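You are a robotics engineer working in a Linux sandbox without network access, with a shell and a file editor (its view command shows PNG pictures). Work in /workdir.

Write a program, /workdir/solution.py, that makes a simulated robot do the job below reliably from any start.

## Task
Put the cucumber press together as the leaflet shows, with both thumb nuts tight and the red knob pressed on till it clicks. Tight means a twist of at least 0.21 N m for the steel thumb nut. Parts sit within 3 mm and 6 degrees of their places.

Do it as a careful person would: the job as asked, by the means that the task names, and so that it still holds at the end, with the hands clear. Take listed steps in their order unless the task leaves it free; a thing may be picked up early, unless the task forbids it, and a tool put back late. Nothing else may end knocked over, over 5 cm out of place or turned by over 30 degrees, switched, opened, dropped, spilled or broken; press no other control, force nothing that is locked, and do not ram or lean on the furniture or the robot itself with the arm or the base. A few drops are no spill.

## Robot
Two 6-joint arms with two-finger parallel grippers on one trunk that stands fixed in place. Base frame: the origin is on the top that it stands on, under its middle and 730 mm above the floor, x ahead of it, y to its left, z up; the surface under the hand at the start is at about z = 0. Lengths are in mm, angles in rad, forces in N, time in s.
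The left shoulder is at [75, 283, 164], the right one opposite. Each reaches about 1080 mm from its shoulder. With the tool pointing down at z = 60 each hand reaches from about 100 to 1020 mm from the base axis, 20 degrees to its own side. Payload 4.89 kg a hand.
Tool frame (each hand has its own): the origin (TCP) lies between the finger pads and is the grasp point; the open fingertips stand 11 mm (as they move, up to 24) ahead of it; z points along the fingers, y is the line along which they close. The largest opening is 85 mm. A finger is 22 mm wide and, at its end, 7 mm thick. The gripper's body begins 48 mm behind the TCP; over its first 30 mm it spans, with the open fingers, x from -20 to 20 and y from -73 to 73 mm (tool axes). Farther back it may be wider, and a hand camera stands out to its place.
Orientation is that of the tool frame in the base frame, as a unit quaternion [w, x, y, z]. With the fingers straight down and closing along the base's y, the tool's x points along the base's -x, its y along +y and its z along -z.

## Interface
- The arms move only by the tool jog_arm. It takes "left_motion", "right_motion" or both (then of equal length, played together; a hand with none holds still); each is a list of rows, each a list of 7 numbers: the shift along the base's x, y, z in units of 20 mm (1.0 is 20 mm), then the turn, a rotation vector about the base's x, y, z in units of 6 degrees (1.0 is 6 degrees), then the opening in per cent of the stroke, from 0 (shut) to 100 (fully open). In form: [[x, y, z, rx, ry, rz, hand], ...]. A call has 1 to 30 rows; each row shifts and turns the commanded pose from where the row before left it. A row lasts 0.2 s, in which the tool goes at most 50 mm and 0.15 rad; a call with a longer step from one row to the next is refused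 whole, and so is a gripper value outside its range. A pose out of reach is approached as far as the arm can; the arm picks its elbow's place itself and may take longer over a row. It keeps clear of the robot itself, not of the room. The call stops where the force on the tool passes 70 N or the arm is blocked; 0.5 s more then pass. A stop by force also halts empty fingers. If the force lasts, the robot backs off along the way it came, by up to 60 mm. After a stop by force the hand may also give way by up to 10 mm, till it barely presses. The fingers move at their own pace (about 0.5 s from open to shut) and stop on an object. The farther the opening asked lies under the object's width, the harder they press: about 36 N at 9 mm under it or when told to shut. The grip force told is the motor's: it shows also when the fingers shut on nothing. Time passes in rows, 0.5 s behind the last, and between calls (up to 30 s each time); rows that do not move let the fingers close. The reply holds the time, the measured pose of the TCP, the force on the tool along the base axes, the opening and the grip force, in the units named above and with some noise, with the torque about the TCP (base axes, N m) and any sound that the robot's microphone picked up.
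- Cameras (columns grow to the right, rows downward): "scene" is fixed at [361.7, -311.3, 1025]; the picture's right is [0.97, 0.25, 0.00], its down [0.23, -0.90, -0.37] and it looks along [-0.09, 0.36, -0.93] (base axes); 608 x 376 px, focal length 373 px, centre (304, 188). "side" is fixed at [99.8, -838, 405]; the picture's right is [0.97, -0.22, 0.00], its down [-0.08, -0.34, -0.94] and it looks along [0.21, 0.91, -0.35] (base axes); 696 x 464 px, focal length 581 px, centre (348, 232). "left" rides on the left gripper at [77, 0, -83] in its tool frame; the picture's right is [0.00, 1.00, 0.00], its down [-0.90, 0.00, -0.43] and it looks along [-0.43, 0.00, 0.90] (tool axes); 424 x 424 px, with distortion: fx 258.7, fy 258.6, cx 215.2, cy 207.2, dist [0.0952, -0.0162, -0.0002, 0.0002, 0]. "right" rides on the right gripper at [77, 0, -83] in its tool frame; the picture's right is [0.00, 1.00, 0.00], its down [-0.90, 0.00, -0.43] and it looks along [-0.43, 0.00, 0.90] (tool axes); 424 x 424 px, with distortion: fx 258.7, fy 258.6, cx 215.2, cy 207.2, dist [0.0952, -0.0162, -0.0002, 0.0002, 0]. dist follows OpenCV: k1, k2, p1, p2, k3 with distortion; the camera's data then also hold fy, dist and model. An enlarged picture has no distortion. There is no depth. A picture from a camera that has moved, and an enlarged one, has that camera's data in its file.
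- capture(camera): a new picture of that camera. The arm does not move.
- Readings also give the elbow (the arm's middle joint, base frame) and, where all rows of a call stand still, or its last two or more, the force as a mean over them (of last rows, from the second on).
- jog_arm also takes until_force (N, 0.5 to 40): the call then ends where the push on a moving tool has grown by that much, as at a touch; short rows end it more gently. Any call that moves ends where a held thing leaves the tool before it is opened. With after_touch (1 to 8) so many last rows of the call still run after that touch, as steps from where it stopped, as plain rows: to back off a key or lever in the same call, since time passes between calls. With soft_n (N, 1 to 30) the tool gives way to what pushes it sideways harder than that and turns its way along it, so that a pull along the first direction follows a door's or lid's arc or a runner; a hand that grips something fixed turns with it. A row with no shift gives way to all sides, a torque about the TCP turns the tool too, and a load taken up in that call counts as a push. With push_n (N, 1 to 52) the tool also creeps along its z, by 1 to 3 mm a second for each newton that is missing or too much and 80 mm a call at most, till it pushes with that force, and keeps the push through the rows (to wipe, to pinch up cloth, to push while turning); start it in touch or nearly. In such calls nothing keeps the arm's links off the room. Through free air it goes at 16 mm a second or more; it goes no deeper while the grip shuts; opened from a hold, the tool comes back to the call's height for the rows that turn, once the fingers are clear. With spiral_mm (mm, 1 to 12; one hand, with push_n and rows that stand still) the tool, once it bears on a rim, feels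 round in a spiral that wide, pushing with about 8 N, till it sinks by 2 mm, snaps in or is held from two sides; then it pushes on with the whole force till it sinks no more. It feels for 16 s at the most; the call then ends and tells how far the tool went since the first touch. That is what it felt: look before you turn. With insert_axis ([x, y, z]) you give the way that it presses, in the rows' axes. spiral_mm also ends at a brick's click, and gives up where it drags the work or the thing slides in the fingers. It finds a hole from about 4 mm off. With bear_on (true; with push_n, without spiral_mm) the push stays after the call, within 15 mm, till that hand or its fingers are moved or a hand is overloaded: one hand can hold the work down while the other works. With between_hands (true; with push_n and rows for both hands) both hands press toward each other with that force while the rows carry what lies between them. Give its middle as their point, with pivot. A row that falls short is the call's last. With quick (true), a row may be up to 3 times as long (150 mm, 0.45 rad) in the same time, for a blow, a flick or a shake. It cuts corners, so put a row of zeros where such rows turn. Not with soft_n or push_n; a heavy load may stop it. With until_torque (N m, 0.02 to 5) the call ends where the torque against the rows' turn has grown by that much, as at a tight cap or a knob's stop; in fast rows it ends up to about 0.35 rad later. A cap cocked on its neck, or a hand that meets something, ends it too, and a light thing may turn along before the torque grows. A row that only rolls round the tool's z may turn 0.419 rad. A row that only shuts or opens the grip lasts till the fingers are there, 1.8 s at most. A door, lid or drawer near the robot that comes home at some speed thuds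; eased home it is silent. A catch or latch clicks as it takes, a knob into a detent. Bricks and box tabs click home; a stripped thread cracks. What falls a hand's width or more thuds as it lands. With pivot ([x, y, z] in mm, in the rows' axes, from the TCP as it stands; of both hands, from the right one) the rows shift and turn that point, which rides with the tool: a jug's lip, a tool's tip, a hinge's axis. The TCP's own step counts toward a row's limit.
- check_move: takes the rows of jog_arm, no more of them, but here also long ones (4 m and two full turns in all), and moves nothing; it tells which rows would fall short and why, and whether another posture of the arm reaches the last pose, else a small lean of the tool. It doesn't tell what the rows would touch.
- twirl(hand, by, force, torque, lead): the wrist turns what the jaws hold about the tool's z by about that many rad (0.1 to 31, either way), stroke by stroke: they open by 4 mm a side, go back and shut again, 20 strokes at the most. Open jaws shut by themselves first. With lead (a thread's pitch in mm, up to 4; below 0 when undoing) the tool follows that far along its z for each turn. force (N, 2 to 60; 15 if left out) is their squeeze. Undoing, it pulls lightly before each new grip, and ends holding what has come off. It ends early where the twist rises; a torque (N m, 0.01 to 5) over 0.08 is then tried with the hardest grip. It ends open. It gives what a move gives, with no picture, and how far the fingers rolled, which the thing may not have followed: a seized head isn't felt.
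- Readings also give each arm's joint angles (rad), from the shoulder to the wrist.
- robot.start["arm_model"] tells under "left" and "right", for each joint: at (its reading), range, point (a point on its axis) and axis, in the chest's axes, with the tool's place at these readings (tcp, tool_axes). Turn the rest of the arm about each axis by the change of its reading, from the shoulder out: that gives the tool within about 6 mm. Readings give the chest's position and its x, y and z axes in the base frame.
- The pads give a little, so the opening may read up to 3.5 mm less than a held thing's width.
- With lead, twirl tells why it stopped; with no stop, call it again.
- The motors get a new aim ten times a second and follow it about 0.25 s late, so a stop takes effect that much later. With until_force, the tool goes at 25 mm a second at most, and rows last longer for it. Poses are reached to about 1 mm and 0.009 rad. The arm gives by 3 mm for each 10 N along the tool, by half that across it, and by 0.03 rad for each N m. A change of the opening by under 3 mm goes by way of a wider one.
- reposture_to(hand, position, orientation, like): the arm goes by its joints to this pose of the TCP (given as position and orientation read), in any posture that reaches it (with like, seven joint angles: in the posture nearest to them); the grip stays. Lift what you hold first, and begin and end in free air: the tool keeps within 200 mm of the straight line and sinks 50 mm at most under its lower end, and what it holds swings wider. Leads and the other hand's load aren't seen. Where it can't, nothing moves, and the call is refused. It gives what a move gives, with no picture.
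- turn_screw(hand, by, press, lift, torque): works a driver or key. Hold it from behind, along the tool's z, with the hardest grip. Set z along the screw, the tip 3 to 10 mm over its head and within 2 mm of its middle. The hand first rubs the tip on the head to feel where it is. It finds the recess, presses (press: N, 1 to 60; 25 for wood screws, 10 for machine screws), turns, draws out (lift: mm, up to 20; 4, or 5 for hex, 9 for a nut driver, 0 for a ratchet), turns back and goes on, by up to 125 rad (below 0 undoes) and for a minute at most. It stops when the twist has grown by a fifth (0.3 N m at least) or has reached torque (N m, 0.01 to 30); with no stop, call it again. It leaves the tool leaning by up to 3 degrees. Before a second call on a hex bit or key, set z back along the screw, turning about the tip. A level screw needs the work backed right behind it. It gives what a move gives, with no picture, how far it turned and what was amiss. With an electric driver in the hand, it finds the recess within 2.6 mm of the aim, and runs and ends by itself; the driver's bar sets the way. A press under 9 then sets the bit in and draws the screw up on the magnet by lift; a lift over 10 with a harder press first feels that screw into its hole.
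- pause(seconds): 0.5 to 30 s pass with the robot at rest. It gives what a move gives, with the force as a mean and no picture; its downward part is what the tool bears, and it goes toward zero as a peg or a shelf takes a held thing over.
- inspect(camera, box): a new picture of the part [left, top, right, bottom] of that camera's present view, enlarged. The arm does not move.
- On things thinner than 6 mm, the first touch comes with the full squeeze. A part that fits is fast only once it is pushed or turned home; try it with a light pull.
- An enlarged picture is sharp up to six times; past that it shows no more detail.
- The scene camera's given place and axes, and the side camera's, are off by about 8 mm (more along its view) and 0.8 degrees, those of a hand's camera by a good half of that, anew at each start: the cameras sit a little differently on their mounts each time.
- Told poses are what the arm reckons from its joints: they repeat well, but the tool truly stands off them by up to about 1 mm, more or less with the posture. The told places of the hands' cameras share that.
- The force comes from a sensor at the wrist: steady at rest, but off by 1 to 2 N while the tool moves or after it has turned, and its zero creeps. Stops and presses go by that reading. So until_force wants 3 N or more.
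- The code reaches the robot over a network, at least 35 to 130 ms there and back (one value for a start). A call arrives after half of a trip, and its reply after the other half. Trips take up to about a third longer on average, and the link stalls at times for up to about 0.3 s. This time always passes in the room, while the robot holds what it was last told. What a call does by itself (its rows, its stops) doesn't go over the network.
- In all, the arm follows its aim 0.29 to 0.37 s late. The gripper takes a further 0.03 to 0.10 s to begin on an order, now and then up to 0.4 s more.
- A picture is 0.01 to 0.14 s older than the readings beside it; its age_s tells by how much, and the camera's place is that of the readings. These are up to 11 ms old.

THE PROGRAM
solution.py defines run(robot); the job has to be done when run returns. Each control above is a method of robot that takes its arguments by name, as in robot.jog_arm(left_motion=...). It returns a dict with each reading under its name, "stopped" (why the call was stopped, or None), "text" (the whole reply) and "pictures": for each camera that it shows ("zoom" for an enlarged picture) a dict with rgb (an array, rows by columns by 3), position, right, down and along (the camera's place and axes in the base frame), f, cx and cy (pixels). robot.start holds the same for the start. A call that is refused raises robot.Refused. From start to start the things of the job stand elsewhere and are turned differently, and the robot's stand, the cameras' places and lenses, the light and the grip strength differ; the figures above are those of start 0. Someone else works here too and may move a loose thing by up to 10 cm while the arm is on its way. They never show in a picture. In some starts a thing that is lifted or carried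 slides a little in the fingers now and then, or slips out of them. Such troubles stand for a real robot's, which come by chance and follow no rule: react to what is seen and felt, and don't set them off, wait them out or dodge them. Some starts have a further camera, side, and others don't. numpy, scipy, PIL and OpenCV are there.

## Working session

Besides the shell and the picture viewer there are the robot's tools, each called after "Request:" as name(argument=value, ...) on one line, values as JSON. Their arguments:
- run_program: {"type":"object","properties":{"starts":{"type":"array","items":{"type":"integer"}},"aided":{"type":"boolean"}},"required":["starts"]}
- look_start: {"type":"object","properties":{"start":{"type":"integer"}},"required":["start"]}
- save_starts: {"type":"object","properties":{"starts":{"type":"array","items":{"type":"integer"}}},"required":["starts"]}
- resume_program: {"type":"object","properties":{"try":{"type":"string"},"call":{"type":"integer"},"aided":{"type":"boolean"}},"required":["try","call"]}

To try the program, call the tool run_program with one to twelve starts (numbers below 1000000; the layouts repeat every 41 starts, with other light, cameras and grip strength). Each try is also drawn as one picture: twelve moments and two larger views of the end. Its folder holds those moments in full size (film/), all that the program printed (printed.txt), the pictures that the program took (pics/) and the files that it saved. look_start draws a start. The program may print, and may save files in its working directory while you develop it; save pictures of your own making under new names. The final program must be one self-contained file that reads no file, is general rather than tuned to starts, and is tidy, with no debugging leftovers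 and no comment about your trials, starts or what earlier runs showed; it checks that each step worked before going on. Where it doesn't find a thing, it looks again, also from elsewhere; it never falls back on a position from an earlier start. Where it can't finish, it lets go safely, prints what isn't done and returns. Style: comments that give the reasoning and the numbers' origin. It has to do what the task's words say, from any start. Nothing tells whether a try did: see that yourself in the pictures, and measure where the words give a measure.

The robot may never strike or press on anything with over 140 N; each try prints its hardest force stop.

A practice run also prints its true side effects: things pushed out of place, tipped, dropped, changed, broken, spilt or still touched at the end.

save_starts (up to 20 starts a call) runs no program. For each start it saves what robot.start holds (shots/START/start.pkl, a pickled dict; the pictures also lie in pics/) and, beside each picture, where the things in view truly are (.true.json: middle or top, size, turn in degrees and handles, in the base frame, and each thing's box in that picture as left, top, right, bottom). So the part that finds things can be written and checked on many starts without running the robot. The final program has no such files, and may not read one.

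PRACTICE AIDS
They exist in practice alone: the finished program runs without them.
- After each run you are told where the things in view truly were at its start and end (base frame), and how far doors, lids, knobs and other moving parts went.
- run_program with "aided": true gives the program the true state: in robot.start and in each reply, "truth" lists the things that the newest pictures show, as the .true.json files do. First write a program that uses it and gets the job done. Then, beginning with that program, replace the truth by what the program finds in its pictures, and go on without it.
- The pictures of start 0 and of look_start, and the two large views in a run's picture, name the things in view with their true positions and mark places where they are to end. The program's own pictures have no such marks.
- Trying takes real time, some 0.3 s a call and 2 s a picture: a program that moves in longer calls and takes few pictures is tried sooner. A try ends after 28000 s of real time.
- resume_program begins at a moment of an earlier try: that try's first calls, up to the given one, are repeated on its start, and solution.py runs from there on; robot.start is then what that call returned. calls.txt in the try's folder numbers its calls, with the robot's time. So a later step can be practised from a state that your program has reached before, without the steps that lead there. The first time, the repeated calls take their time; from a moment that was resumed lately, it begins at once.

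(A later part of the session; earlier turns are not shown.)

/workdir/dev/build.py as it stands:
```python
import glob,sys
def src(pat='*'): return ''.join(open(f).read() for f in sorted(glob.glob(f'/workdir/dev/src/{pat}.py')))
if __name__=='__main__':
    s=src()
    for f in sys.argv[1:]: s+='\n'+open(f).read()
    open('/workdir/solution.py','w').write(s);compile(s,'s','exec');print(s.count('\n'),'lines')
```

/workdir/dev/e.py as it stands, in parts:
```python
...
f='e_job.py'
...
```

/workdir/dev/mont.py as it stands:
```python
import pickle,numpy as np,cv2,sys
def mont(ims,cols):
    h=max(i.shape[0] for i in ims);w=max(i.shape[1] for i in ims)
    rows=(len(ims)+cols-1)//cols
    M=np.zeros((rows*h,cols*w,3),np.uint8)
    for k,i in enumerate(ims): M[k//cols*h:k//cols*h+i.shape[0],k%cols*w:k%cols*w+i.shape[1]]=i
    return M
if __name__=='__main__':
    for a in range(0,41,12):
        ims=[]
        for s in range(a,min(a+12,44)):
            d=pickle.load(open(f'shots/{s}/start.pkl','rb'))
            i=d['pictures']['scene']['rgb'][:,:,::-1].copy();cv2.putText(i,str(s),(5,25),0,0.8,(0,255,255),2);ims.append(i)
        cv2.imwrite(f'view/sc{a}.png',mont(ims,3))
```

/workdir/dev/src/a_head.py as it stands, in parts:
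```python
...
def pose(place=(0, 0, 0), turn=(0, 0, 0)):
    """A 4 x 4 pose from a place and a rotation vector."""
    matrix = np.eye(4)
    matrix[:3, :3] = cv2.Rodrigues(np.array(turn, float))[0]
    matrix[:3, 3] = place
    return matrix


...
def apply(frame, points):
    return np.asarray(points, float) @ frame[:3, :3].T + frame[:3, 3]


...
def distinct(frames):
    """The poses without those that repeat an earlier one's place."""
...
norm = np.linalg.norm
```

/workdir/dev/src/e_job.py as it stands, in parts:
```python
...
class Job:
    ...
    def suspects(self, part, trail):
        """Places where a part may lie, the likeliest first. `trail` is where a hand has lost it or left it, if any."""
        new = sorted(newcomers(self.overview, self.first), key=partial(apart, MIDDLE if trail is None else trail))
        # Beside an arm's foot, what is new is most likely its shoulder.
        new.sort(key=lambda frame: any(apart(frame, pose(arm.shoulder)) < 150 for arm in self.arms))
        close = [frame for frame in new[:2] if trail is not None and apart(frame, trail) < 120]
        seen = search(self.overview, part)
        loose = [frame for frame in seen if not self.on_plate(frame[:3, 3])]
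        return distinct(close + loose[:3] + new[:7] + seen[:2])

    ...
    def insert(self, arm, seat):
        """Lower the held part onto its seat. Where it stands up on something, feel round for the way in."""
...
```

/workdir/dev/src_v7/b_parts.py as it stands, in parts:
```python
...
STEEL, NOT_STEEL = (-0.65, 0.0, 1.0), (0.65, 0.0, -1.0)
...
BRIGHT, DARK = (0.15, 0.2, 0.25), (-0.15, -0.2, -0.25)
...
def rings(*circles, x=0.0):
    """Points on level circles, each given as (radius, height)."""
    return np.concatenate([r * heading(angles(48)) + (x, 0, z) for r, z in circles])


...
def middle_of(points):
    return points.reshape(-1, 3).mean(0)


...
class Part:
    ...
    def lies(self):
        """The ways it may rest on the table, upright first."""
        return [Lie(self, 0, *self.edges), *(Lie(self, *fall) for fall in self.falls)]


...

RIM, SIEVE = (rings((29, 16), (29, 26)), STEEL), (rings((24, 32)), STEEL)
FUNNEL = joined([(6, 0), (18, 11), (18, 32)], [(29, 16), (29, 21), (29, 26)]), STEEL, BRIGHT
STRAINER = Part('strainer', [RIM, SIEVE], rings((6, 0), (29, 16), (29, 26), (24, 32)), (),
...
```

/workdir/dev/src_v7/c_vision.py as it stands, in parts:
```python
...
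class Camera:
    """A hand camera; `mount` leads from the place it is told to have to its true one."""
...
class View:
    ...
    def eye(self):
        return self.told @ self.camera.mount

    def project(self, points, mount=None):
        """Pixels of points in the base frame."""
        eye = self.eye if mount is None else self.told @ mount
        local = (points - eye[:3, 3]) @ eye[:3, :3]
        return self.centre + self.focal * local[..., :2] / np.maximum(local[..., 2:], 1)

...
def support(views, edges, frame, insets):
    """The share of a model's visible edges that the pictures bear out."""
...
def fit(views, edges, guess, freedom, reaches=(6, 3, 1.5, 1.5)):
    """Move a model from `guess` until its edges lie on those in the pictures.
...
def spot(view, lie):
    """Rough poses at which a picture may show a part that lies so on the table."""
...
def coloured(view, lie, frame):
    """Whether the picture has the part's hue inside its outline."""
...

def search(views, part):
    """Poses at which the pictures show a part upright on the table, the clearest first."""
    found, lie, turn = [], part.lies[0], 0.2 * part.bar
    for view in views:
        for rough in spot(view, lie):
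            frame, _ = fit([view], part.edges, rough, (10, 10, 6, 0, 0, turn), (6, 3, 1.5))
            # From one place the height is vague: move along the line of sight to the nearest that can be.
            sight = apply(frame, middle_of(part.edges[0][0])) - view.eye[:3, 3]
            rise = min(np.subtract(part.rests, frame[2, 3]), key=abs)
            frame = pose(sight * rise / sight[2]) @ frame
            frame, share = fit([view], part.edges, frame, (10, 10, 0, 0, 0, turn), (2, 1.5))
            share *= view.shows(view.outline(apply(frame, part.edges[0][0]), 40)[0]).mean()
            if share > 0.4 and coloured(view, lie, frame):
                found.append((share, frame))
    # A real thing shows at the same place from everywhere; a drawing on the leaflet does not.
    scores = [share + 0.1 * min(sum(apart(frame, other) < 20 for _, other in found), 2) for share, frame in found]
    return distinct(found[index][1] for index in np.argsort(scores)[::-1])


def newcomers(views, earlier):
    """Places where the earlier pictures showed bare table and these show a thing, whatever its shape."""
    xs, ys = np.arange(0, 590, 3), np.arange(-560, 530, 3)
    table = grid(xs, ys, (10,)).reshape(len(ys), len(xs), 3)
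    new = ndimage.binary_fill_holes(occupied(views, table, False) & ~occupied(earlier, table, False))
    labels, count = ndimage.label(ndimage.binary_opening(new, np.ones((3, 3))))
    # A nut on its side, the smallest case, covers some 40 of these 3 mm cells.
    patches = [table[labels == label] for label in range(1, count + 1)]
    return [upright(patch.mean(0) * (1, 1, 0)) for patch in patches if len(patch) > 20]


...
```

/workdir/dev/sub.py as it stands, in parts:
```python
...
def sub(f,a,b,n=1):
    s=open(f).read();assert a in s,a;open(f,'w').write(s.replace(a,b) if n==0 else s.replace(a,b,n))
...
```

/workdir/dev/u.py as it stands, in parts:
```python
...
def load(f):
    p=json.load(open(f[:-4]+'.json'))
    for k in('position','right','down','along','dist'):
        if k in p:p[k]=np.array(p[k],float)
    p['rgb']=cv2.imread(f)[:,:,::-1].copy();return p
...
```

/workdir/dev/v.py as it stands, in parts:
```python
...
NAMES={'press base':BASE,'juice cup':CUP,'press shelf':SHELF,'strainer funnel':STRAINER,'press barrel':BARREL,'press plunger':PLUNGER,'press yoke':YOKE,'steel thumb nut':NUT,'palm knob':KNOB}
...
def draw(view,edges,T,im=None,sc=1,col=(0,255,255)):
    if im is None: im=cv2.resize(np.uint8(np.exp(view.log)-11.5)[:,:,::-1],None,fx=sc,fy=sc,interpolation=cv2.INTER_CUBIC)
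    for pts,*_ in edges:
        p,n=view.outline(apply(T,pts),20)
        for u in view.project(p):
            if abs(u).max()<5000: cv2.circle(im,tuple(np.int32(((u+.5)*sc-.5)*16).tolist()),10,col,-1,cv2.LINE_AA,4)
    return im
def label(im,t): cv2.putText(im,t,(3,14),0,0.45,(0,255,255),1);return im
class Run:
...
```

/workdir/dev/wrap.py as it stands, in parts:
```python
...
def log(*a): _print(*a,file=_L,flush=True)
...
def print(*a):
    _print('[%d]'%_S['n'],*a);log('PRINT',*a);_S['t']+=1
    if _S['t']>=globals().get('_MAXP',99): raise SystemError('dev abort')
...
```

View /tmp/m.png

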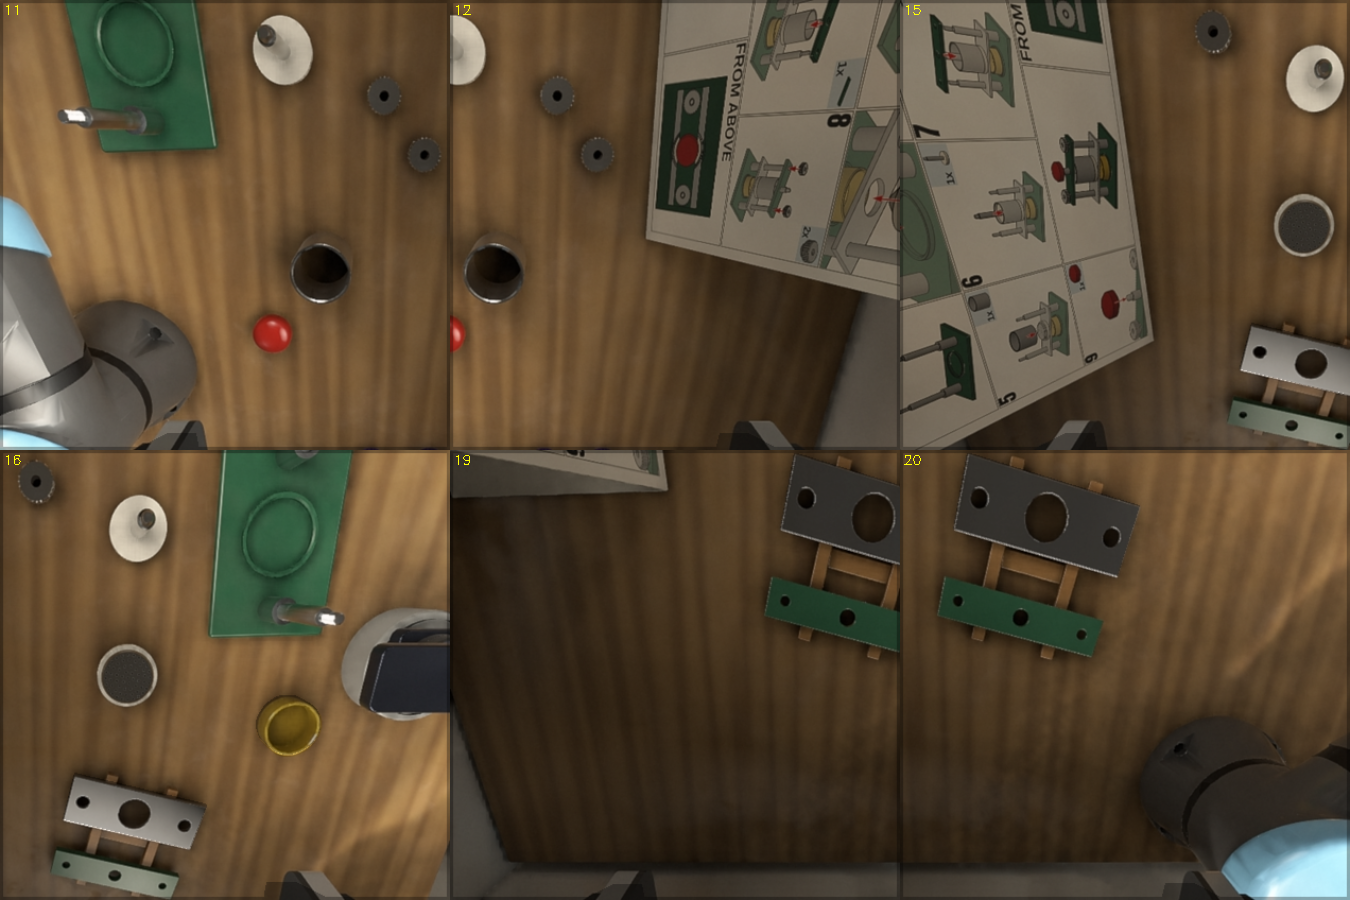

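```bash
cd /workdir/dev; cat > s1.py <<'EOF'
from v import *
R=Run(sys.argv[1]);part=globals()[sys.argv[2]]
m=[r for r in R.S['recs']][0]['mount']
mr=[f['mount'] for f in R.fits if R.S['views'][f['views'][0]][1]=='right'][-1]
cam=Camera();cam.mount=mr
ims=[]
for n in map(int,sys.argv[3].split(',')):
    view=R.view(n,cam=cam);lie=part.lies[0];turn=0.2*part.bar
    im=None
    for rough in spot(view,lie):
        frame,s0=fit([view], part.edges, rough, (10, 10, 6, 0, 0, turn), (6, 3, 1.5))
        f0=frame
        sight = apply(frame, middle_of(part.edges[0][0])) - view.eye[:3, 3]
        rise = min(np.subtract(part.rests, frame[2, 3]), key=abs)
        frame = pose(sight * rise / sight[2]) @ frame
        frame, share = fit([view], part.edges, frame, (10, 10, 0, 0, 0, turn), (2, 1.5))
        print(n,rough[:3,3],f0[:3,3].round(),round(s0,2),frame[:3,3].round(),round(share,2),[round(support([view],[e],frame,[0]),2) for e in part.edges],coloured(view,lie,frame))
        im=draw(view,part.edges,frame,im,sc=1.5)
    if im is not None: ims.append(im)
cv2.imwrite('/tmp/m.png',np.hstack(ims))
EOF
python3 s1.py 037_start105 STRAINER 15,16,192,193; python3 - <<'EOF'
import pickle
S=pickle.load(open('/workdir/runs/037_start105/rec.pkl','rb'))
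for t in S['truth'][16]: print(t['name'],t['centre'],t.get('tilt'),t.get('foot_top_z'))
EOF
```

```text
15 [ 266. -112.    0.] [ 265. -112.    6.] 0.53 [ 265. -113.    0.] 0.52 [np.float64(0.0), np.float64(1.0)] True
15 [246. 244.   0.] [246. 241.  -0.] 0.32 [245. 240.   0.] 0.29 [np.float64(0.27), np.float64(0.31)] True
15 [306. 232.   0.] [306. 230.  -0.] 0.24 [307. 229.   0.] 0.31 [np.float64(0.22), np.float64(0.42)] True
15 [474. 128.   0.] [475. 128.   0.] 0.2 [476. 129.   0.] 0.2 [np.float64(0.11), np.float64(0.29)] True
16 [ 266. -112.    0.] [ 265. -112.    6.] 0.5 [ 265. -113.    0.] 0.5 [np.float64(0.0), np.float64(1.0)] True
16 [246. 244.   0.] [246. 242.  -1.] 0.34 [245. 241.   0.] 0.33 [np.float64(0.28), np.float64(0.36)] True
16 [306. 228.   0.] [305. 225.  -0.] 0.33 [305. 225.   0.] 0.31 [np.float64(0.25), np.float64(0.37)] True
16 [174. -52.   0.] [172. -50.   0.] 0.16 [172. -50.   0.] 0.16 [np.float64(0.08), np.float64(0.25)] False
192 [ 262. -112.    0.] [ 263. -113.    5.] 0.5 [ 263. -113.    0.] 0.5 [np.float64(0.0), np.float64(1.0)] True
192 [266. 184.   0.] [264. 184.  -0.] 0.21 [263. 184.   0.] 0.24 [np.float64(0.24), np.float64(0.23)] True
192 [550. 168.   0.] [550. 168.   0.] 0.25 [551. 168.   0.] 0.24 [np.float64(0.2), np.float64(0.28)] True
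192 [322. 224.   0.] [321. 227.   0.] 0.3 [321. 228.   0.] 0.28 [np.float64(0.27), np.float64(0.29)] True
193 [ 262. -112.    0.] [ 263. -113.    5.] 0.5 [ 263. -113.    0.] 0.5 [np.float64(0.0), np.float64(1.0)] True
193 [114. -52.   0.] [114. -52.  -0.] 0.23 [114. -52.   0.] 0.23 [np.float64(0.11), np.float64(0.34)] True
193 [114. -68.   0.] [115. -70.   0.] 0.2 [115. -71.   0.] 0.2 [np.float64(0.12), np.float64(0.29)] True
193 [-58.  24.   0.] [-57.  23.   0.] 0.3 [-57.  23.   0.] 0.3 [np.float64(0.14), np.float64(0.48)] True
press base [138.0, -109.0, 76.0] 0 [0.0, 153.0]
juice cup [98.0, 64.0, 13.0] 0 [0.0, 26.0]
press shelf [255.0, 166.0, 15.0] 0 [12.0, 18.0]
strainer funnel [269.0, 11.0, 18.0] 0 [2.0, 34.0]
press barrel [292.0, -300.0, 30.0] 0 [0.0, 60.0]
press plunger [263.0, -114.0, 47.0] 0 [0.0, 94.0]
press yoke [276.0, 246.0, 17.0] 0 [12.0, 22.0]
steel thumb nut [390.0, -198.0, 8.0] 0 [0.0, 16.0]
steel thumb nut [352.0, -149.0, 8.0] 0 [0.0, 16.0]
palm knob [230.0, -381.0, 13.0] 0 [0.0, 26.0]
strainer rest [269.0, 11.0, 9.0] 0 [0.0, 18.0]
cucumber press leaflet [536.0, -65.0, 133.0] 0 [0.0, 265.0]
```

```bash
cd /workdir/dev; cat r2.py r4.py; cat build.py; ls ../runs | wc -l; ls ../runs | tr '\n' ' '
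```

```text
# r2.py PATTERN.. : regression of recognise on recorded looks; prints only mismatches
from v import *
from multiprocessing import Pool
np.set_printoptions(precision=1,suppress=True);cv2.setNumThreads(1)
def one(name):
    R=Run(name);cases=[];out=[];ok=0
    for t,ns in R.S.get('drops',[]):
        if len(ns)==2: cases.append((NAMES[t['name']],9,dict(views=ns,mount=R.S['mounts']['right']),upright((*t['centre'][:2],0)),t))
    for r in R.S.get('recs',[]): cases.append(([p for p in NAMES.values() if p.name==r['name']][0],r['n'],r,r['near'],r['true']))
    for P,n,r,near,t in cases:
        t0=time.process_time();res=recognise(R.views(r),P.lies[:n] if 'all' not in sys.argv else P.lies,near);dt=time.process_time()-t0
        there=t and NAMES.get(t['name']) is P and norm(near[:2,3]-t['centre'][:2])<45 and t['centre'][2]<60
        s='none'
        if res:
            f=res[1]@res[0].pose;e=apply(f,(0,0,P.height/2))-t['centre'];tl=np.degrees(tilt_of(f));s='tilt %.0f err %s'%(tl,e)
            good=there and norm(e)<4 and (abs(tl-t['tilt'])<7 or (P.bar or P is BARREL) and abs(180-tl-t['tilt'])<7)
        else: good=not there
        ok+=bool(good)
        if not good: out.append('%s %s %s: %s; true %s tilt %s z %s (%.1fs)'%(name,r['views'][0],P.name,s,t['name'],t['tilt'],t['centre'][2],dt))
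    return ok,out
if __name__=='__main__':
    names=sorted(d.split('/')[-1] for p in sys.argv[1:] for d in glob.glob('/workdir/runs/%s*'%p));n=0
    for ok,out in Pool(2).imap(one,names,1):
        n+=ok
        for o in out: print(o,flush=True)
    print(n,'ok')
from v import *
np.set_printoptions(precision=0,suppress=True);cv2.setNumThreads(1)
from multiprocessing import Pool
s=open('/workdir/dev/src_v6/c_vision.py').read();exec(s[s.index('def recognise'):].replace('def recognise','def old'))
C=[('023_start24',334),('023_start25',316),('023_start27',309),('023_start6',355),('025_start24',678),('025_start24',1288),('027_start31',984),('027_start36',938),('032_start74',803),('032_start77',412),('032_start77',715),('032_start77',752),('032_start77',789),('035_start98',470),('035_start98',537)]
def one(c):
    name,n=c;R=Run(name);cases=[(NAMES[t['name']],dict(views=ns,mount=R.S['mounts']['right']),upright((*t['centre'][:2],0)),t) for t,ns in R.S.get('drops',[]) if ns and ns[0]==n]
    cases+=[([p for p in NAMES.values() if p.name==r['name']][0],r,r['near'],r['true']) for r in R.S.get('recs',[]) if r['views'][0]==n]
    P,r,near,t=cases[0];views=R.views(r);o='%s %d %s true %s %s %s:'%(name,n,P.name,t['name'].split()[-1],np.array(t['centre']),t['tilt'])
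    for f in ((old,recognise) if len(sys.argv)<2 else (recognise,)):
        res=f(views,P.lies,near)
        if res:
            fr=res[1]@res[0].pose;o+=' | %s t%.0f q%.2f'%(apply(fr,(0,0,P.height/2)),np.degrees(tilt_of(fr)),fit(views,[*res[0].edges,*res[0].details],res[1],(.1,.1,.1,0,0,0),(1.5,))[1])
            o+=' sh'+','.join('%.1f'%v.shows(v.outline(apply(res[1],res[0].edges[0][0]),40)[0]).mean() for v in views)
        else: o+=' | none'
    return o
for o in Pool(2).imap(one,C): print(o)
import glob,sys
def src(pat='*'): return ''.join(open(f).read() for f in sorted(glob.glob(f'/workdir/dev/src/{pat}.py')))
if __name__=='__main__':
    s=src()
    for f in sys.argv[1:]: s+='\n'+open(f).read()
    open('/workdir/solution.py','w').write(s);compile(s,'s','exec');print(s.count('\n'),'lines')
176
004_start2 005_start2 006_start2 007_start2 008_start2 009_start8 010_start30 011_start0 011_start12 011_start16 011_start19 011_start4 011_start6 011_start8 011_start9 012_start3 012_start7 013_start3 013_start35 013_start7 014_start3 015_start3 016_start3 017_start3 018_start35 018_start7 019_start35 019_start7 020_start0 020_start1 020_start10 020_start11 020_start2 020_start4 020_start5 020_start6 020_start8 020_start9 021_start12 021_start13 021_start14 021_start15 021_start16 021_start17 021_start18 021_start19 021_start20 021_start21 021_start22 021_start23 022_start14 022_start16 022_start17 022_start18 022_start20 022_start22 022_start24 022_start25 022_start26 022_start27 022_start28 022_start29 023_start15 023_start17 023_start23 023_start24 023_start25 023_start27 023_start3 023_start6 024_start17 024_start24 025_start24 025_start31 025_start32 025_start33 026_start31 027_start24 027_start31 027_start34 027_start36 028_start37 028_start38 028_start39 028_start40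 028_start41 028_start42 028_start43 028_start44 028_start45 028_start46 028_start47 028_start48 029_start39 029_start46 029_start49 029_start50 029_start51 029_start52 029_start53 029_start54 029_start56 029_start60 029_start62 029_start64 030_start53 030_start55 030_start57 030_start58 030_start59 030_start61 030_start63 030_start65 030_start66 030_start67 030_start68 030_start69 031_start59 032_start63 032_start70 032_start71 032_start72 032_start73 032_start74 032_start75 032_start76 032_start77 032_start78 032_start79 032_start81 033_start59 033_start63 033_start74 033_start77 033_start80 033_start84 033_start85 033_start86 034_start87 034_start88 034_start89 034_start90 034_start91 034_start92 034_start93 034_start94 034_start95 034_start96 034_start97 034_start98 035_start80 035_start84 035_start88 035_start93 035_start96 035_start98 036_start100 036_start101 036_start102 036_start103 036_start104 036_start91 036_start94 036_start99 037_start105 037_start106 037_start107 037_start108 037_start109 037_start110 037_start111 037_start112 037_start113 037_start114 037_start115 037_start116 
```

```bash
cd /workdir/dev; cat > s2.py <<'EOF'
# s2.py PARTS : search regression over the first overviews; prints weak cases
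from v import *
from multiprocessing import Pool
import inspect as _i
cv2.setNumThreads(1)
s=src('c_*');s=s[s.index('def search'):s.index('def newcomers')].replace('return distinct(','return found,distinct(');exec(s)
def one(name):
    try: R=Run(name)
    except Exception: return []
    ns=sorted(R.S['views'])[:6]
    ms=[f['mount'] for f in R.fits if R.S['views'][f['views'][0]][1]=='right']
    if not ms: return []
    cam=Camera();cam.mount=ms[-1];views=[R.view(n,cam=cam) for n in ns];out=[]
    T={(t['name'],tuple(t['centre'])) for n in ns for t in R.S['truth'].get(n) or []}
    for P in sys.argv[1].split(','):
        part=globals()[P];found,res=search(views,part)
        for nm,c in T:
            if NAMES.get(nm) is part:
                rank=next((i for i,f in enumerate(res) if norm(f[:2,3]-c[:2])<15),9)
                sh=sorted(round(float(s),2) for s,f in found if norm(f[:2,3]-c[:2])<15)
                out.append((name,P,rank,sh))
    return out
if __name__=='__main__':
    names={d.split('start')[-1]:d.split('/')[-1] for d in sorted(glob.glob('/workdir/runs/0[2-9]*'))}
    names=[n for n in names.values() if n>=(sys.argv+['020'])[2]];A=[]
    for out in Pool(2).imap(one,names):
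        for o in out:
            A.append(o)
            if o[2]>(o[1]=='NUT') or max(o[3],default=0)<0.6: print(*o,flush=True)
    print(len(names),'runs')
    for P in sys.argv[1].split(','): print(P,np.percentile([max(o[3],default=0) for o in A if o[1]==P],[0,5,20,50]).round(2))
EOF
time python3 s2.py STRAINER,BARREL,PLUNGER,NUT,KNOB,CUP
```

```text
020_start0 STRAINER 9 []
020_start0 BARREL 9 []
020_start0 PLUNGER 9 []
020_start0 CUP 9 []
020_start1 CUP 9 []
020_start10 CUP 9 []
020_start11 STRAINER 9 []
020_start11 BARREL 9 []
020_start11 PLUNGER 9 []
020_start11 NUT 9 []
020_start11 NUT 9 []
020_start11 CUP 9 []
020_start2 PLUNGER 2 [0.81]
020_start4 STRAINER 9 []
020_start4 BARREL 0 [0.49, 0.5, 0.54, 0.54]
020_start4 NUT 3 [0.45, 0.48]
023_start6 STRAINER 9 []
023_start6 BARREL 9 []
023_start6 PLUNGER 9 []
023_start6 NUT 9 []
023_start6 NUT 9 []
023_start6 CUP 9 []
020_start8 STRAINER 9 []
020_start8 BARREL 9 []
020_start8 PLUNGER 9 []
020_start8 NUT 9 []
020_start8 NUT 2 [0.77]
020_start8 CUP 9 []
020_start9 STRAINER 9 []
020_start9 BARREL 9 []
020_start9 NUT 2 [0.76]
020_start9 CUP 9 []
021_start12 CUP 9 []
021_start13 STRAINER 9 []
021_start13 BARREL 9 []
021_start13 PLUNGER 9 []
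021_start13 NUT 9 []
021_start13 NUT 9 []
021_start13 CUP 9 []
022_start14 STRAINER 0 [0.57, 0.59]
022_start14 CUP 9 []
023_start15 STRAINER 0 [0.55]
023_start15 BARREL 9 []
023_start15 PLUNGER 9 []
023_start15 NUT 9 []
023_start15 NUT 9 []
023_start15 KNOB 9 []
023_start15 CUP 9 []
022_start16 STRAINER 9 []
022_start16 BARREL 9 []
022_start16 PLUNGER 9 []
022_start16 NUT 9 []
022_start16 NUT 9 []
022_start16 CUP 9 []
024_start17 STRAINER 9 []
024_start17 NUT 2 [0.66, 0.66]
024_start17 NUT 3 [0.73]
024_start17 CUP 9 []
022_start18 STRAINER 0 [0.5, 0.5]
022_start18 CUP 1 [0.45]
021_start19 STRAINER 9 []
021_start19 BARREL 9 []
021_start19 PLUNGER 9 []
021_start19 CUP 9 []
022_start20 STRAINER 9 []
022_start20 BARREL 9 []
022_start20 CUP 9 []
021_start21 STRAINER 9 []
021_start21 BARREL 9 []
021_start21 PLUNGER 9 []
021_start21 CUP 0 [0.42]
022_start22 CUP 9 []
023_start23 STRAINER 9 []
023_start23 BARREL 9 []
023_start23 PLUNGER 9 []
023_start23 NUT 9 []
023_start23 NUT 9 []
023_start23 KNOB 9 []
023_start23 CUP 9 []
027_start24 STRAINER 9 []
027_start24 BARREL 9 []
027_start24 PLUNGER 9 []
027_start24 NUT 9 []
027_start24 NUT 9 []
027_start24 KNOB 9 []
027_start24 CUP 9 []
023_start25 STRAINER 9 []
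023_start25 BARREL 9 []
023_start25 NUT 9 []
023_start25 NUT 9 []
023_start25 CUP 9 []
022_start26 STRAINER 9 []
022_start26 CUP 9 []
023_start27 STRAINER 9 []
023_start27 PLUNGER 9 []
023_start27 NUT 9 []
023_start27 KNOB 9 []
023_start27 CUP 9 []
022_start28 STRAINER 9 []
022_start28 BARREL 9 []
022_start28 PLUNGER 9 []
022_start28 CUP 9 []
022_start29 STRAINER 9 []
022_start29 BARREL 9 []
022_start29 PLUNGER 9 []
022_start29 CUP 9 []
023_start3 STRAINER 9 []
023_start3 BARREL 9 []
023_start3 PLUNGER 9 []
023_start3 NUT 9 []
023_start3 NUT 9 []
023_start3 KNOB 9 []
023_start3 CUP 9 []
027_start31 STRAINER 9 []
027_start31 CUP 9 []
025_start32 STRAINER 9 []
025_start32 BARREL 9 []
025_start32 PLUNGER 9 []
025_start32 NUT 9 []
025_start32 NUT 9 []
025_start32 KNOB 0 [0.46]
025_start32 CUP 9 []
025_start33 STRAINER 9 []
025_start33 BARREL 9 []
025_start33 PLUNGER 9 []
025_start33 NUT 9 []
025_start33 NUT 9 []
025_start33 KNOB 9 []
025_start33 CUP 9 []
027_start34 STRAINER 0 [0.54, 0.54, 0.55]
027_start34 BARREL 9 []
027_start34 PLUNGER 9 []
027_start34 NUT 9 []
027_start34 NUT 9 []
027_start34 KNOB 9 []
027_start34 CUP 9 []
027_start36 STRAINER 9 []
027_start36 BARREL 9 []
027_start36 PLUNGER 9 []
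027_start36 NUT 9 []
027_start36 NUT 9 []
027_start36 KNOB 9 []
027_start36 CUP 9 []
028_start37 STRAINER 9 []
028_start37 BARREL 9 []
028_start37 PLUNGER 9 []
028_start37 NUT 9 []
028_start37 NUT 9 []
028_start37 KNOB 9 []
028_start37 CUP 9 []
028_start38 STRAINER 9 []
028_start38 BARREL 9 []
028_start38 PLUNGER 9 []
028_start38 NUT 9 []
028_start38 NUT 9 []
028_start38 KNOB 9 []
028_start38 CUP 9 []
029_start39 STRAINER 9 []
029_start39 BARREL 9 []
029_start39 PLUNGER 9 []
029_start39 NUT 9 []
029_start39 NUT 9 []
029_start39 KNOB 9 []
029_start39 CUP 9 []
028_start40 STRAINER 9 []
028_start40 BARREL 9 []
028_start40 PLUNGER 9 []
028_start40 NUT 9 []
028_start40 NUT 9 []
028_start40 KNOB 9 []
028_start40 CUP 9 []
028_start41 STRAINER 9 []
028_start41 BARREL 9 []
028_start41 PLUNGER 9 []
028_start41 NUT 9 []
028_start41 NUT 9 []
028_start41 KNOB 9 []
028_start41 CUP 9 []
028_start42 STRAINER 9 []
028_start42 BARREL 9 []
028_start42 PLUNGER 9 []
028_start42 NUT 9 []
028_start42 NUT 9 []
028_start42 KNOB 9 []
028_start42 CUP 9 []
028_start43 STRAINER 9 []
028_start43 BARREL 9 []
028_start43 NUT 9 []
028_start43 NUT 9 []
028_start43 KNOB 9 []
028_start43 CUP 9 []
028_start44 STRAINER 9 []
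028_start44 BARREL 9 []
028_start44 PLUNGER 9 []
028_start44 NUT 9 []
028_start44 NUT 9 []
028_start44 KNOB 9 []
028_start44 CUP 9 []
028_start45 STRAINER 9 []
028_start45 BARREL 9 []
028_start45 PLUNGER 9 []
028_start45 NUT 9 []
028_start45 NUT 9 []
028_start45 KNOB 9 []
028_start45 CUP 9 []
029_start46 STRAINER 9 []
029_start46 BARREL 9 []
029_start46 PLUNGER 9 []
029_start46 NUT 9 []
029_start46 NUT 9 []
029_start46 KNOB 9 []
029_start46 CUP 9 []
028_start47 STRAINER 9 []
028_start47 BARREL 9 []
028_start47 PLUNGER 9 []
028_start47 NUT 9 []
028_start47 NUT 9 []
028_start47 KNOB 9 []
028_start47 CUP 9 []
028_start48 STRAINER 9 []
028_start48 BARREL 9 []
028_start48 PLUNGER 9 []
028_start48 NUT 9 []
028_start48 NUT 9 []
028_start48 KNOB 9 []
028_start48 CUP 9 []
029_start49 STRAINER 9 []
029_start49 PLUNGER 9 []
029_start49 NUT 9 []
029_start49 NUT 9 []
029_start49 KNOB 9 []
029_start49 CUP 9 []
029_start50 STRAINER 9 []
029_start50 BARREL 9 []
029_start50 PLUNGER 9 []
029_start50 NUT 9 []
029_start50 NUT 9 []
029_start50 KNOB 9 []
029_start50 CUP 9 []
029_start51 STRAINER 9 []
029_start51 BARREL 9 []
029_start51 PLUNGER 9 []
029_start51 NUT 9 []
029_start51 NUT 9 []
029_start51 KNOB 9 []
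029_start51 CUP 9 []
029_start52 STRAINER 9 []
029_start52 BARREL 9 []
029_start52 PLUNGER 9 []
029_start52 NUT 9 []
029_start52 NUT 9 []
029_start52 KNOB 9 []
029_start52 CUP 9 []
030_start53 STRAINER 9 []
030_start53 BARREL 9 []
030_start53 PLUNGER 9 []
030_start53 NUT 9 []
030_start53 KNOB 9 []
030_start53 CUP 9 []
029_start54 STRAINER 9 []
029_start54 BARREL 9 []
029_start54 PLUNGER 9 []
029_start54 NUT 9 []
029_start54 NUT 9 []
029_start54 KNOB 9 []
029_start54 CUP 0 [0.5, 0.5]
029_start56 STRAINER 9 []
029_start56 BARREL 9 []
029_start56 PLUNGER 9 []
029_start56 NUT 9 []
029_start56 NUT 9 []
029_start56 KNOB 9 []
029_start56 CUP 9 []
029_start60 STRAINER 9 []
029_start60 BARREL 9 []
029_start60 PLUNGER 9 []
029_start60 NUT 9 []
029_start60 KNOB 9 []
029_start60 CUP 9 []
029_start62 STRAINER 0 [0.53]
029_start62 BARREL 9 []
029_start62 PLUNGER 9 []
029_start62 NUT 9 []
029_start62 NUT 9 []
029_start62 KNOB 9 []
029_start62 CUP 9 []
029_start64 STRAINER 9 []
029_start64 BARREL 9 []
029_start64 PLUNGER 9 []
029_start64 NUT 9 []
029_start64 NUT 9 []
029_start64 KNOB 0 [0.42]
030_start55 STRAINER 9 []
030_start55 BARREL 9 []
030_start55 PLUNGER 9 []
030_start55 NUT 9 []
030_start55 NUT 9 []
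030_start55 KNOB 9 []
030_start55 CUP 9 []
030_start57 STRAINER 9 []
030_start57 BARREL 9 []
030_start57 PLUNGER 9 []
030_start57 NUT 9 []
030_start57 NUT 9 []
030_start57 KNOB 9 []
030_start57 CUP 9 []
030_start58 STRAINER 9 []
030_start58 BARREL 9 []
030_start58 PLUNGER 9 []
030_start58 NUT 9 []
030_start58 NUT 9 []
030_start58 KNOB 9 []
033_start59 STRAINER 9 []
033_start59 BARREL 9 []
033_start59 PLUNGER 9 []
033_start59 NUT 9 []
033_start59 NUT 9 []
033_start59 KNOB 9 []
033_start59 CUP 9 []
030_start61 STRAINER 9 []
030_start61 BARREL 9 []
030_start61 PLUNGER 9 []
030_start61 NUT 9 []
030_start61 NUT 9 []
030_start61 KNOB 9 []
030_start61 CUP 9 []
033_start63 STRAINER 9 []
033_start63 BARREL 9 []
033_start63 NUT 9 []
033_start63 NUT 9 []
033_start63 KNOB 9 []
033_start63 CUP 9 []
030_start65 STRAINER 9 []
030_start65 BARREL 9 []
030_start65 PLUNGER 9 []
030_start65 NUT 9 []
030_start65 NUT 9 []
030_start65 KNOB 9 []
030_start65 CUP 9 []
030_start66 STRAINER 9 []
030_start66 BARREL 9 []
030_start66 PLUNGER 9 []
030_start66 NUT 9 []
030_start66 NUT 9 []
030_start66 KNOB 9 []
030_start66 CUP 9 []
030_start67 STRAINER 9 []
030_start67 BARREL 9 []
030_start67 PLUNGER 9 []
030_start67 NUT 9 []
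030_start67 NUT 9 []
030_start67 CUP 9 []
030_start68 STRAINER 9 []
030_start68 BARREL 9 []
030_start68 PLUNGER 9 []
030_start68 NUT 9 []
030_start68 NUT 9 []
030_start68 KNOB 9 []
030_start68 CUP 9 []
030_start69 STRAINER 9 []
030_start69 BARREL 9 []
030_start69 PLUNGER 9 []
030_start69 NUT 9 []
030_start69 NUT 9 []
030_start69 KNOB 9 []
030_start69 CUP 9 []
032_start70 BARREL 9 []
032_start70 PLUNGER 9 []
032_start70 NUT 9 []
032_start70 NUT 9 []
032_start70 KNOB 9 []
032_start70 CUP 9 []
032_start71 STRAINER 9 []
032_start71 BARREL 9 []
032_start71 PLUNGER 9 []
032_start71 NUT 9 []
032_start71 NUT 9 []
032_start71 KNOB 9 []
032_start71 CUP 9 []
032_start72 BARREL 9 []
032_start72 PLUNGER 9 []
032_start72 NUT 9 []
032_start72 NUT 9 []
032_start72 KNOB 9 []
032_start72 CUP 0 [0.42]
032_start73 STRAINER 9 []
032_start73 BARREL 9 []
032_start73 PLUNGER 9 []
032_start73 NUT 9 []
032_start73 NUT 9 []
032_start73 KNOB 9 []
032_start73 CUP 9 []
033_start74 STRAINER 9 []
033_start74 PLUNGER 9 []
033_start74 NUT 9 []
033_start74 NUT 9 []
033_start74 KNOB 9 []
033_start74 CUP 9 []
032_start75 STRAINER 9 []
032_start75 BARREL 9 []
032_start75 PLUNGER 9 []
032_start75 NUT 9 []
032_start75 NUT 9 []
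032_start75 KNOB 9 []
032_start75 CUP 9 []
032_start76 STRAINER 9 []
032_start76 BARREL 9 []
032_start76 PLUNGER 9 []
032_start76 NUT 9 []
032_start76 KNOB 9 []
032_start76 CUP 9 []
033_start77 STRAINER 9 []
033_start77 BARREL 9 []
033_start77 PLUNGER 9 []
033_start77 NUT 9 []
033_start77 NUT 9 []
033_start77 KNOB 9 []
033_start77 CUP 1 [0.43]
032_start78 STRAINER 9 []
032_start78 BARREL 9 []
032_start78 PLUNGER 9 []
032_start78 NUT 9 []
032_start78 NUT 9 []
032_start78 KNOB 9 []
032_start78 CUP 9 []
032_start79 STRAINER 9 []
032_start79 BARREL 9 []
032_start79 PLUNGER 9 []
032_start79 NUT 9 []
032_start79 NUT 9 []
032_start79 KNOB 9 []
032_start79 CUP 9 []
032_start81 STRAINER 9 []
032_start81 BARREL 9 []
032_start81 PLUNGER 9 []
032_start81 NUT 9 []
032_start81 NUT 9 []
032_start81 KNOB 9 []
032_start81 CUP 9 []
035_start80 STRAINER 9 []
035_start80 BARREL 9 []
035_start80 PLUNGER 9 []
035_start80 NUT 9 []
035_start80 NUT 9 []
035_start80 KNOB 9 []
035_start80 CUP 9 []
035_start84 STRAINER 9 []
035_start84 BARREL 9 []
035_start84 PLUNGER 9 []
035_start84 CUP 9 []
033_start85 STRAINER 9 []
033_start85 BARREL 9 []
033_start85 PLUNGER 9 []
033_start85 NUT 9 []
033_start85 NUT 9 []
033_start85 KNOB 9 []
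033_start85 CUP 9 []
033_start86 STRAINER 9 []
033_start86 BARREL 9 []
033_start86 PLUNGER 9 []
033_start86 NUT 9 []
033_start86 NUT 9 []
033_start86 KNOB 9 []
033_start86 CUP 9 []
034_start87 STRAINER 9 []
034_start87 PLUNGER 9 []
034_start87 NUT 9 []
034_start87 NUT 9 []
034_start87 KNOB 9 []
034_start87 CUP 9 []
035_start88 STRAINER 9 []
035_start88 CUP 9 []
034_start89 STRAINER 9 []
034_start89 BARREL 9 []
034_start89 PLUNGER 9 []
034_start89 NUT 9 []
034_start89 NUT 9 []
034_start89 KNOB 9 []
034_start89 CUP 9 []
034_start90 STRAINER 9 []
034_start90 BARREL 9 []
034_start90 PLUNGER 9 []
034_start90 NUT 9 []
034_start90 NUT 9 []
034_start90 KNOB 9 []
034_start90 CUP 9 []
036_start91 STRAINER 9 []
036_start91 BARREL 9 []
036_start91 PLUNGER 9 []
036_start91 NUT 9 []
036_start91 NUT 9 []
036_start91 KNOB 9 []
036_start91 CUP 9 []
034_start92 STRAINER 9 []
034_start92 BARREL 9 []
034_start92 PLUNGER 9 []
034_start92 NUT 9 []
034_start92 NUT 9 []
034_start92 KNOB 9 []
034_start92 CUP 9 []
035_start93 STRAINER 9 []
035_start93 BARREL 9 []
035_start93 PLUNGER 9 []
035_start93 NUT 9 []
035_start93 NUT 9 []
035_start93 KNOB 9 []
035_start93 CUP 9 []
036_start94 STRAINER 9 []
036_start94 BARREL 9 []
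036_start94 PLUNGER 9 []
036_start94 NUT 9 []
036_start94 NUT 9 []
036_start94 KNOB 9 []
036_start94 CUP 9 []
034_start95 STRAINER 9 []
034_start95 BARREL 9 []
034_start95 PLUNGER 9 []
034_start95 NUT 9 []
034_start95 NUT 9 []
034_start95 KNOB 9 []
034_start95 CUP 9 []
035_start96 STRAINER 9 []
035_start96 BARREL 9 []
035_start96 PLUNGER 9 []
035_start96 NUT 9 []
035_start96 CUP 9 []
034_start97 STRAINER 9 []
034_start97 BARREL 9 []
034_start97 NUT 9 []
034_start97 NUT 9 []
034_start97 KNOB 9 []
034_start97 CUP 9 []
035_start98 STRAINER 9 []
035_start98 BARREL 9 []
035_start98 NUT 2 [0.8]
035_start98 CUP 9 []
036_start100 STRAINER 9 []
036_start100 BARREL 9 []
036_start100 PLUNGER 9 []
036_start100 NUT 9 []
036_start100 NUT 9 []
036_start100 KNOB 9 []
036_start100 CUP 9 []
036_start101 STRAINER 9 []
036_start101 BARREL 9 []
036_start101 PLUNGER 9 []
036_start101 NUT 9 []
036_start101 NUT 9 []
036_start101 KNOB 9 []
036_start101 CUP 9 []
036_start102 STRAINER 9 []
036_start102 BARREL 9 []
036_start102 PLUNGER 9 []
036_start102 NUT 9 []
036_start102 NUT 9 []
036_start102 KNOB 9 []
036_start103 BARREL 9 []
036_start103 PLUNGER 9 []
036_start103 NUT 9 []
036_start103 NUT 9 []
036_start103 KNOB 9 []
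036_start103 CUP 9 []
036_start104 STRAINER 9 []
036_start104 BARREL 9 []
036_start104 PLUNGER 9 []
036_start104 NUT 9 []
036_start104 NUT 9 []
036_start104 KNOB 9 []
036_start104 CUP 9 []
036_start99 STRAINER 9 []
036_start99 BARREL 9 []
036_start99 PLUNGER 9 []
036_start99 NUT 9 []
036_start99 NUT 9 []
036_start99 KNOB 9 []
036_start99 CUP 9 []
037_start105 STRAINER 9 []
037_start105 CUP 9 []
037_start106 STRAINER 9 []
037_start106 BARREL 9 []
037_start106 PLUNGER 9 []
037_start106 NUT 9 []
037_start106 NUT 9 []
037_start106 KNOB 9 []
037_start106 CUP 9 []
037_start107 STRAINER 9 []
037_start107 BARREL 9 []
037_start107 PLUNGER 9 []
037_start107 NUT 9 []
037_start107 NUT 9 []
037_start107 KNOB 9 []
037_start107 CUP 9 []
037_start108 STRAINER 9 []
037_start108 PLUNGER 9 []
037_start108 NUT 9 []
037_start108 NUT 9 []
037_start108 KNOB 9 []
037_start108 CUP 9 []
037_start109 STRAINER 9 []
037_start109 BARREL 9 []
037_start109 PLUNGER 9 []
037_start109 NUT 9 []
037_start109 NUT 9 []
037_start109 KNOB 9 []
037_start109 CUP 9 []
037_start110 STRAINER 9 []
037_start110 BARREL 9 []
037_start110 PLUNGER 9 []
037_start110 NUT 9 []
037_start110 NUT 9 []
037_start110 KNOB 9 []
037_start110 CUP 9 []
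037_start111 STRAINER 9 []
037_start111 BARREL 9 []
037_start111 PLUNGER 9 []
037_start111 NUT 9 []
037_start111 NUT 9 []
037_start111 KNOB 9 []
037_start111 CUP 9 []
037_start112 STRAINER 9 []
037_start112 BARREL 9 []
037_start112 PLUNGER 9 []
037_start112 NUT 9 []
037_start112 NUT 9 []
037_start112 KNOB 9 []
037_start112 CUP 9 []
037_start113 STRAINER 9 []
037_start113 BARREL 9 []
037_start113 PLUNGER 9 []
037_start113 NUT 9 []
037_start113 NUT 9 []
037_start113 KNOB 9 []
037_start113 CUP 9 []
037_start114 STRAINER 9 []
037_start114 BARREL 9 []
037_start114 PLUNGER 9 []
037_start114 NUT 9 []
037_start114 NUT 9 []
037_start114 KNOB 9 []
037_start114 CUP 9 []
037_start115 STRAINER 9 []
037_start115 BARREL 9 []
037_start115 PLUNGER 9 []
037_start115 NUT 9 []
037_start115 NUT 9 []
037_start115 KNOB 9 []
037_start115 CUP 9 []
037_start116 STRAINER 9 []
037_start116 BARREL 9 []
037_start116 PLUNGER 9 []
037_start116 NUT 9 []
037_start116 NUT 9 []
037_start116 KNOB 9 []
037_start116 CUP 9 []
112 runs
STRAINER [0. 0. 0. 0.]
BARREL [0. 0. 0. 0.]
PLUNGER [0. 0. 0. 0.]
NUT [0. 0. 0. 0.]
KNOB [0. 0. 0. 0.]
CUP [0. 0. 0. 0.]
real	3m1.445s
user	5m45.903s
sys	0m9.800s
```

```bash
cd /workdir/dev; sed -i 's/;out=\[\]$/;out=[]\n    for v in views: v.clear[3:-3,3:-3]=1/' s2.py; python3 s2.py STRAINER,BARREL,PLUNGER,NUT,KNOB,CUP > /tmp/s2.txt; wc -l /tmp/s2.txt; grep -v ' NUT [23] ' /tmp/s2.txt | tail -45
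```

```text
55 /tmp/s2.txt
020_start2 PLUNGER 2 [0.81]
020_start4 STRAINER 9 []
020_start4 BARREL 0 [0.49, 0.5, 0.54, 0.54]
022_start14 STRAINER 0 [0.57, 0.59]
023_start15 STRAINER 1 [0.55]
022_start18 STRAINER 0 [0.5, 0.5]
027_start24 PLUNGER 1 [0.92]
023_start27 PLUNGER 1 [0.94]
027_start31 STRAINER 9 []
025_start32 NUT 1 [0.48, 0.54]
027_start36 STRAINER 1 [0.52]
029_start39 STRAINER 0 [0.59]
028_start45 BARREL 0 [0.55, 0.55]
028_start45 PLUNGER 1 [0.47, 0.94]
029_start46 STRAINER 9 []
029_start60 STRAINER 0 [0.55, 0.55]
029_start62 STRAINER 0 [0.53]
029_start64 STRAINER 1 [0.58]
029_start64 NUT 1 [0.48, 0.49, 0.49, 0.51]
030_start57 STRAINER 1 [0.55]
030_start66 STRAINER 0 [0.57]
032_start71 STRAINER 9 []
032_start75 STRAINER 0 [0.57, 0.59]
032_start79 STRAINER 0 [0.54]
033_start85 STRAINER 0 [0.55]
037_start105 STRAINER 9 []
037_start109 PLUNGER 1 [0.93]
037_start114 STRAINER 9 []
037_start114 NUT 1 [0.52, 0.55]
112 runs
STRAINER [0.   0.28 0.61 0.76]
BARREL [0.54 0.89 0.96 1.  ]
PLUNGER [0.81 0.91 0.92 0.95]
NUT [0.48 0.68 0.78 0.88]
KNOB [0.98 1.   1.   1.  ]
CUP [0.89 0.94 0.97 1.  ]
```

```bash
cd /workdir/dev; cat > s3.py <<'EOF'
# s3.py run:PART ... crops of the first overview round the true place
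from v import *
rows=[]
for a in sys.argv[1:]:
    name,P=a.split(':');part=globals()[P];R=Run(name);ns=sorted(R.S['views'])[:6]
    cam=Camera();cam.mount=[f['mount'] for f in R.fits if R.S['views'][f['views'][0]][1]=='right'][-1]
    T={tuple(t['centre']) for n in ns for t in R.S['truth'].get(n) or [] if NAMES.get(t['name']) is part}
    for c in T:
      for n in ns:
        v=R.view(n,cam=cam);u=v.project(np.array(c))
        if (u>10).all() and (u<v.log.shape[0]-10).all():
            im=cv2.getRectSubPix(np.uint8(np.exp(v.log)-11.5)[:,:,::-1].copy(),(90,90),tuple(map(float,u)))
            rows.append(label(cv2.resize(im,(135,135),interpolation=cv2.INTER_CUBIC),name[9:]+' %d'%n))
rows+=[rows[0]*0]*(-len(rows)%10)
cv2.imwrite('/tmp/m.png',np.vstack([np.hstack(rows[i:i+10]) for i in range(0,len(rows),10)]))
EOF
python3 s3.py 020_start4:STRAINER 027_start31:STRAINER 029_start46:STRAINER 032_start71:STRAINER 037_start105:STRAINER 037_start114:STRAINER 022_start18:STRAINER 029_start62:STRAINER 037_start106:STRAINER 037_start107:STRAINER 020_start4:BARREL 028_start45:BARREL 025_start32:NUT 029_start64:NUT 037_start114:NUT
```

```text
(no output)
```

View /tmp/m.png

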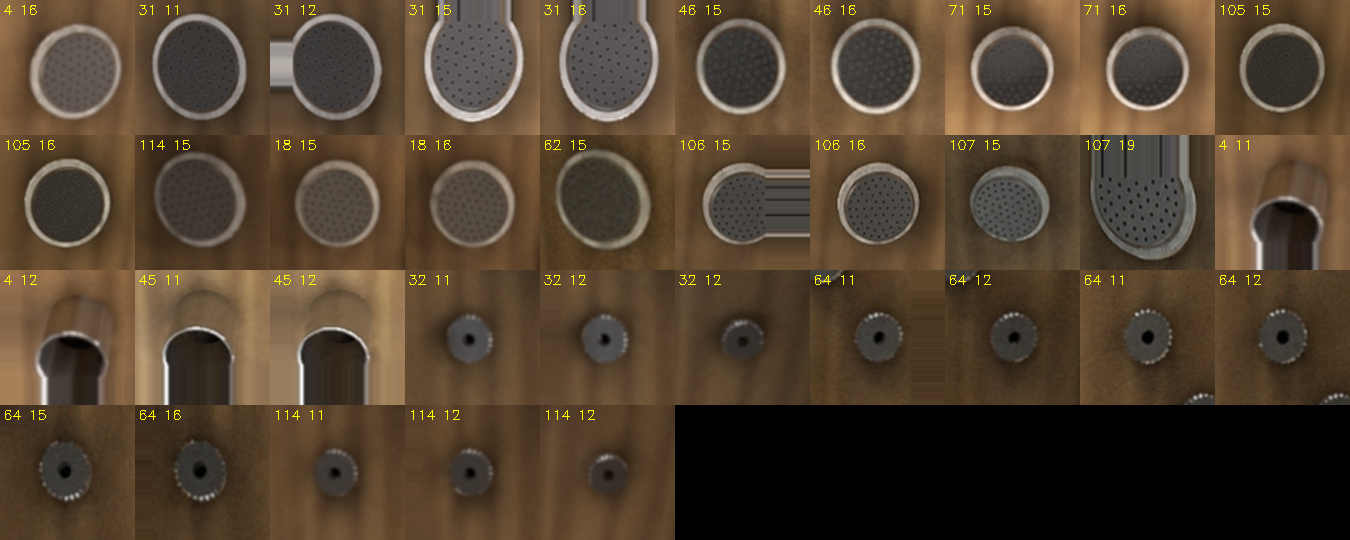

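```bash
cd /workdir/dev; sed -i 's/view=R.view(n,cam=cam);/view=R.view(n,cam=cam);view.clear[3:-3,3:-3]=1;/; s/round(support(\[view\],\[e\],frame,\[0\]),2)/round(float(support([view],[e],frame,[0])),2)/' s1.py
python3 s1.py 029_start64 NUT 11 | head -2; python3 s1.py 037_start114 NUT 12 | head -2;  python3 s1.py 025_start32 NUT 12 | head -2
python3 - <<'EOF'
import sys;sys.path.insert(0,'/workdir/dev')
from sub import *
sub('b_parts',"(rings((24, 32)), STEEL)\n","(rings((24, 32)), DARK, STEEL)\n")
EOF
cat sub.py; grep -n "^RIM" src/b_parts.py
```

```text
11 [ 390. -196.    0.] [ 390. -197.    1.] 0.53 [ 389. -196.    0.] 0.49 [0.5, 0.5] True
11 [ 354. -148.    0.] [ 352. -149.    1.] 0.7 [ 352. -149.    0.] 0.68 [0.33, 0.86] True
12 [ 286. -228.    0.] [ 289. -226.    1.] 0.52 [ 289. -225.    0.] 0.52 [0.56, 0.48] True
12 [ 450. -336.    0.] [ 450. -336.    0.] 0.75 [ 450. -336.    0.] 0.75 [0.48, 1.0] True
12 [ 286. -228.    0.] [ 286. -228.    2.] 0.48 [ 285. -228.    0.] 0.54 [0.48, 0.56] True
12 [ 450. -336.    0.] [ 450. -337.    0.] 0.73 [ 450. -337.    0.] 0.74 [0.45, 1.0] True
import os;os.chdir('/workdir/dev/src')
def sub(f,a,b,n=1):
    s=open(f).read();assert a in s,a;open(f,'w').write(s.replace(a,b) if n==0 else s.replace(a,b,n))
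def between(f,a,b,new):
    s=open(f).read();i=s.index(a);j=s.index(b,i+1) if b else len(s);open(f,'w').write(s[:i]+new+s[j:])
101:RIM, SIEVE = (rings((29, 16), (29, 26)), STEEL), (rings((24, 32)), STEEL)Traceback (most recent call last):
  File "<stdin>", line 3, in <module>
  File "/workdir/dev/sub.py", line 3, in sub
    s=open(f).read();assert a in s,a;open(f,'w').write(s.replace(a,b) if n==0 else s.replace(a,b,n))
      ~~~~^^^
FileNotFoundError: [Errno 2] No such file or directory: 'b_parts'
```

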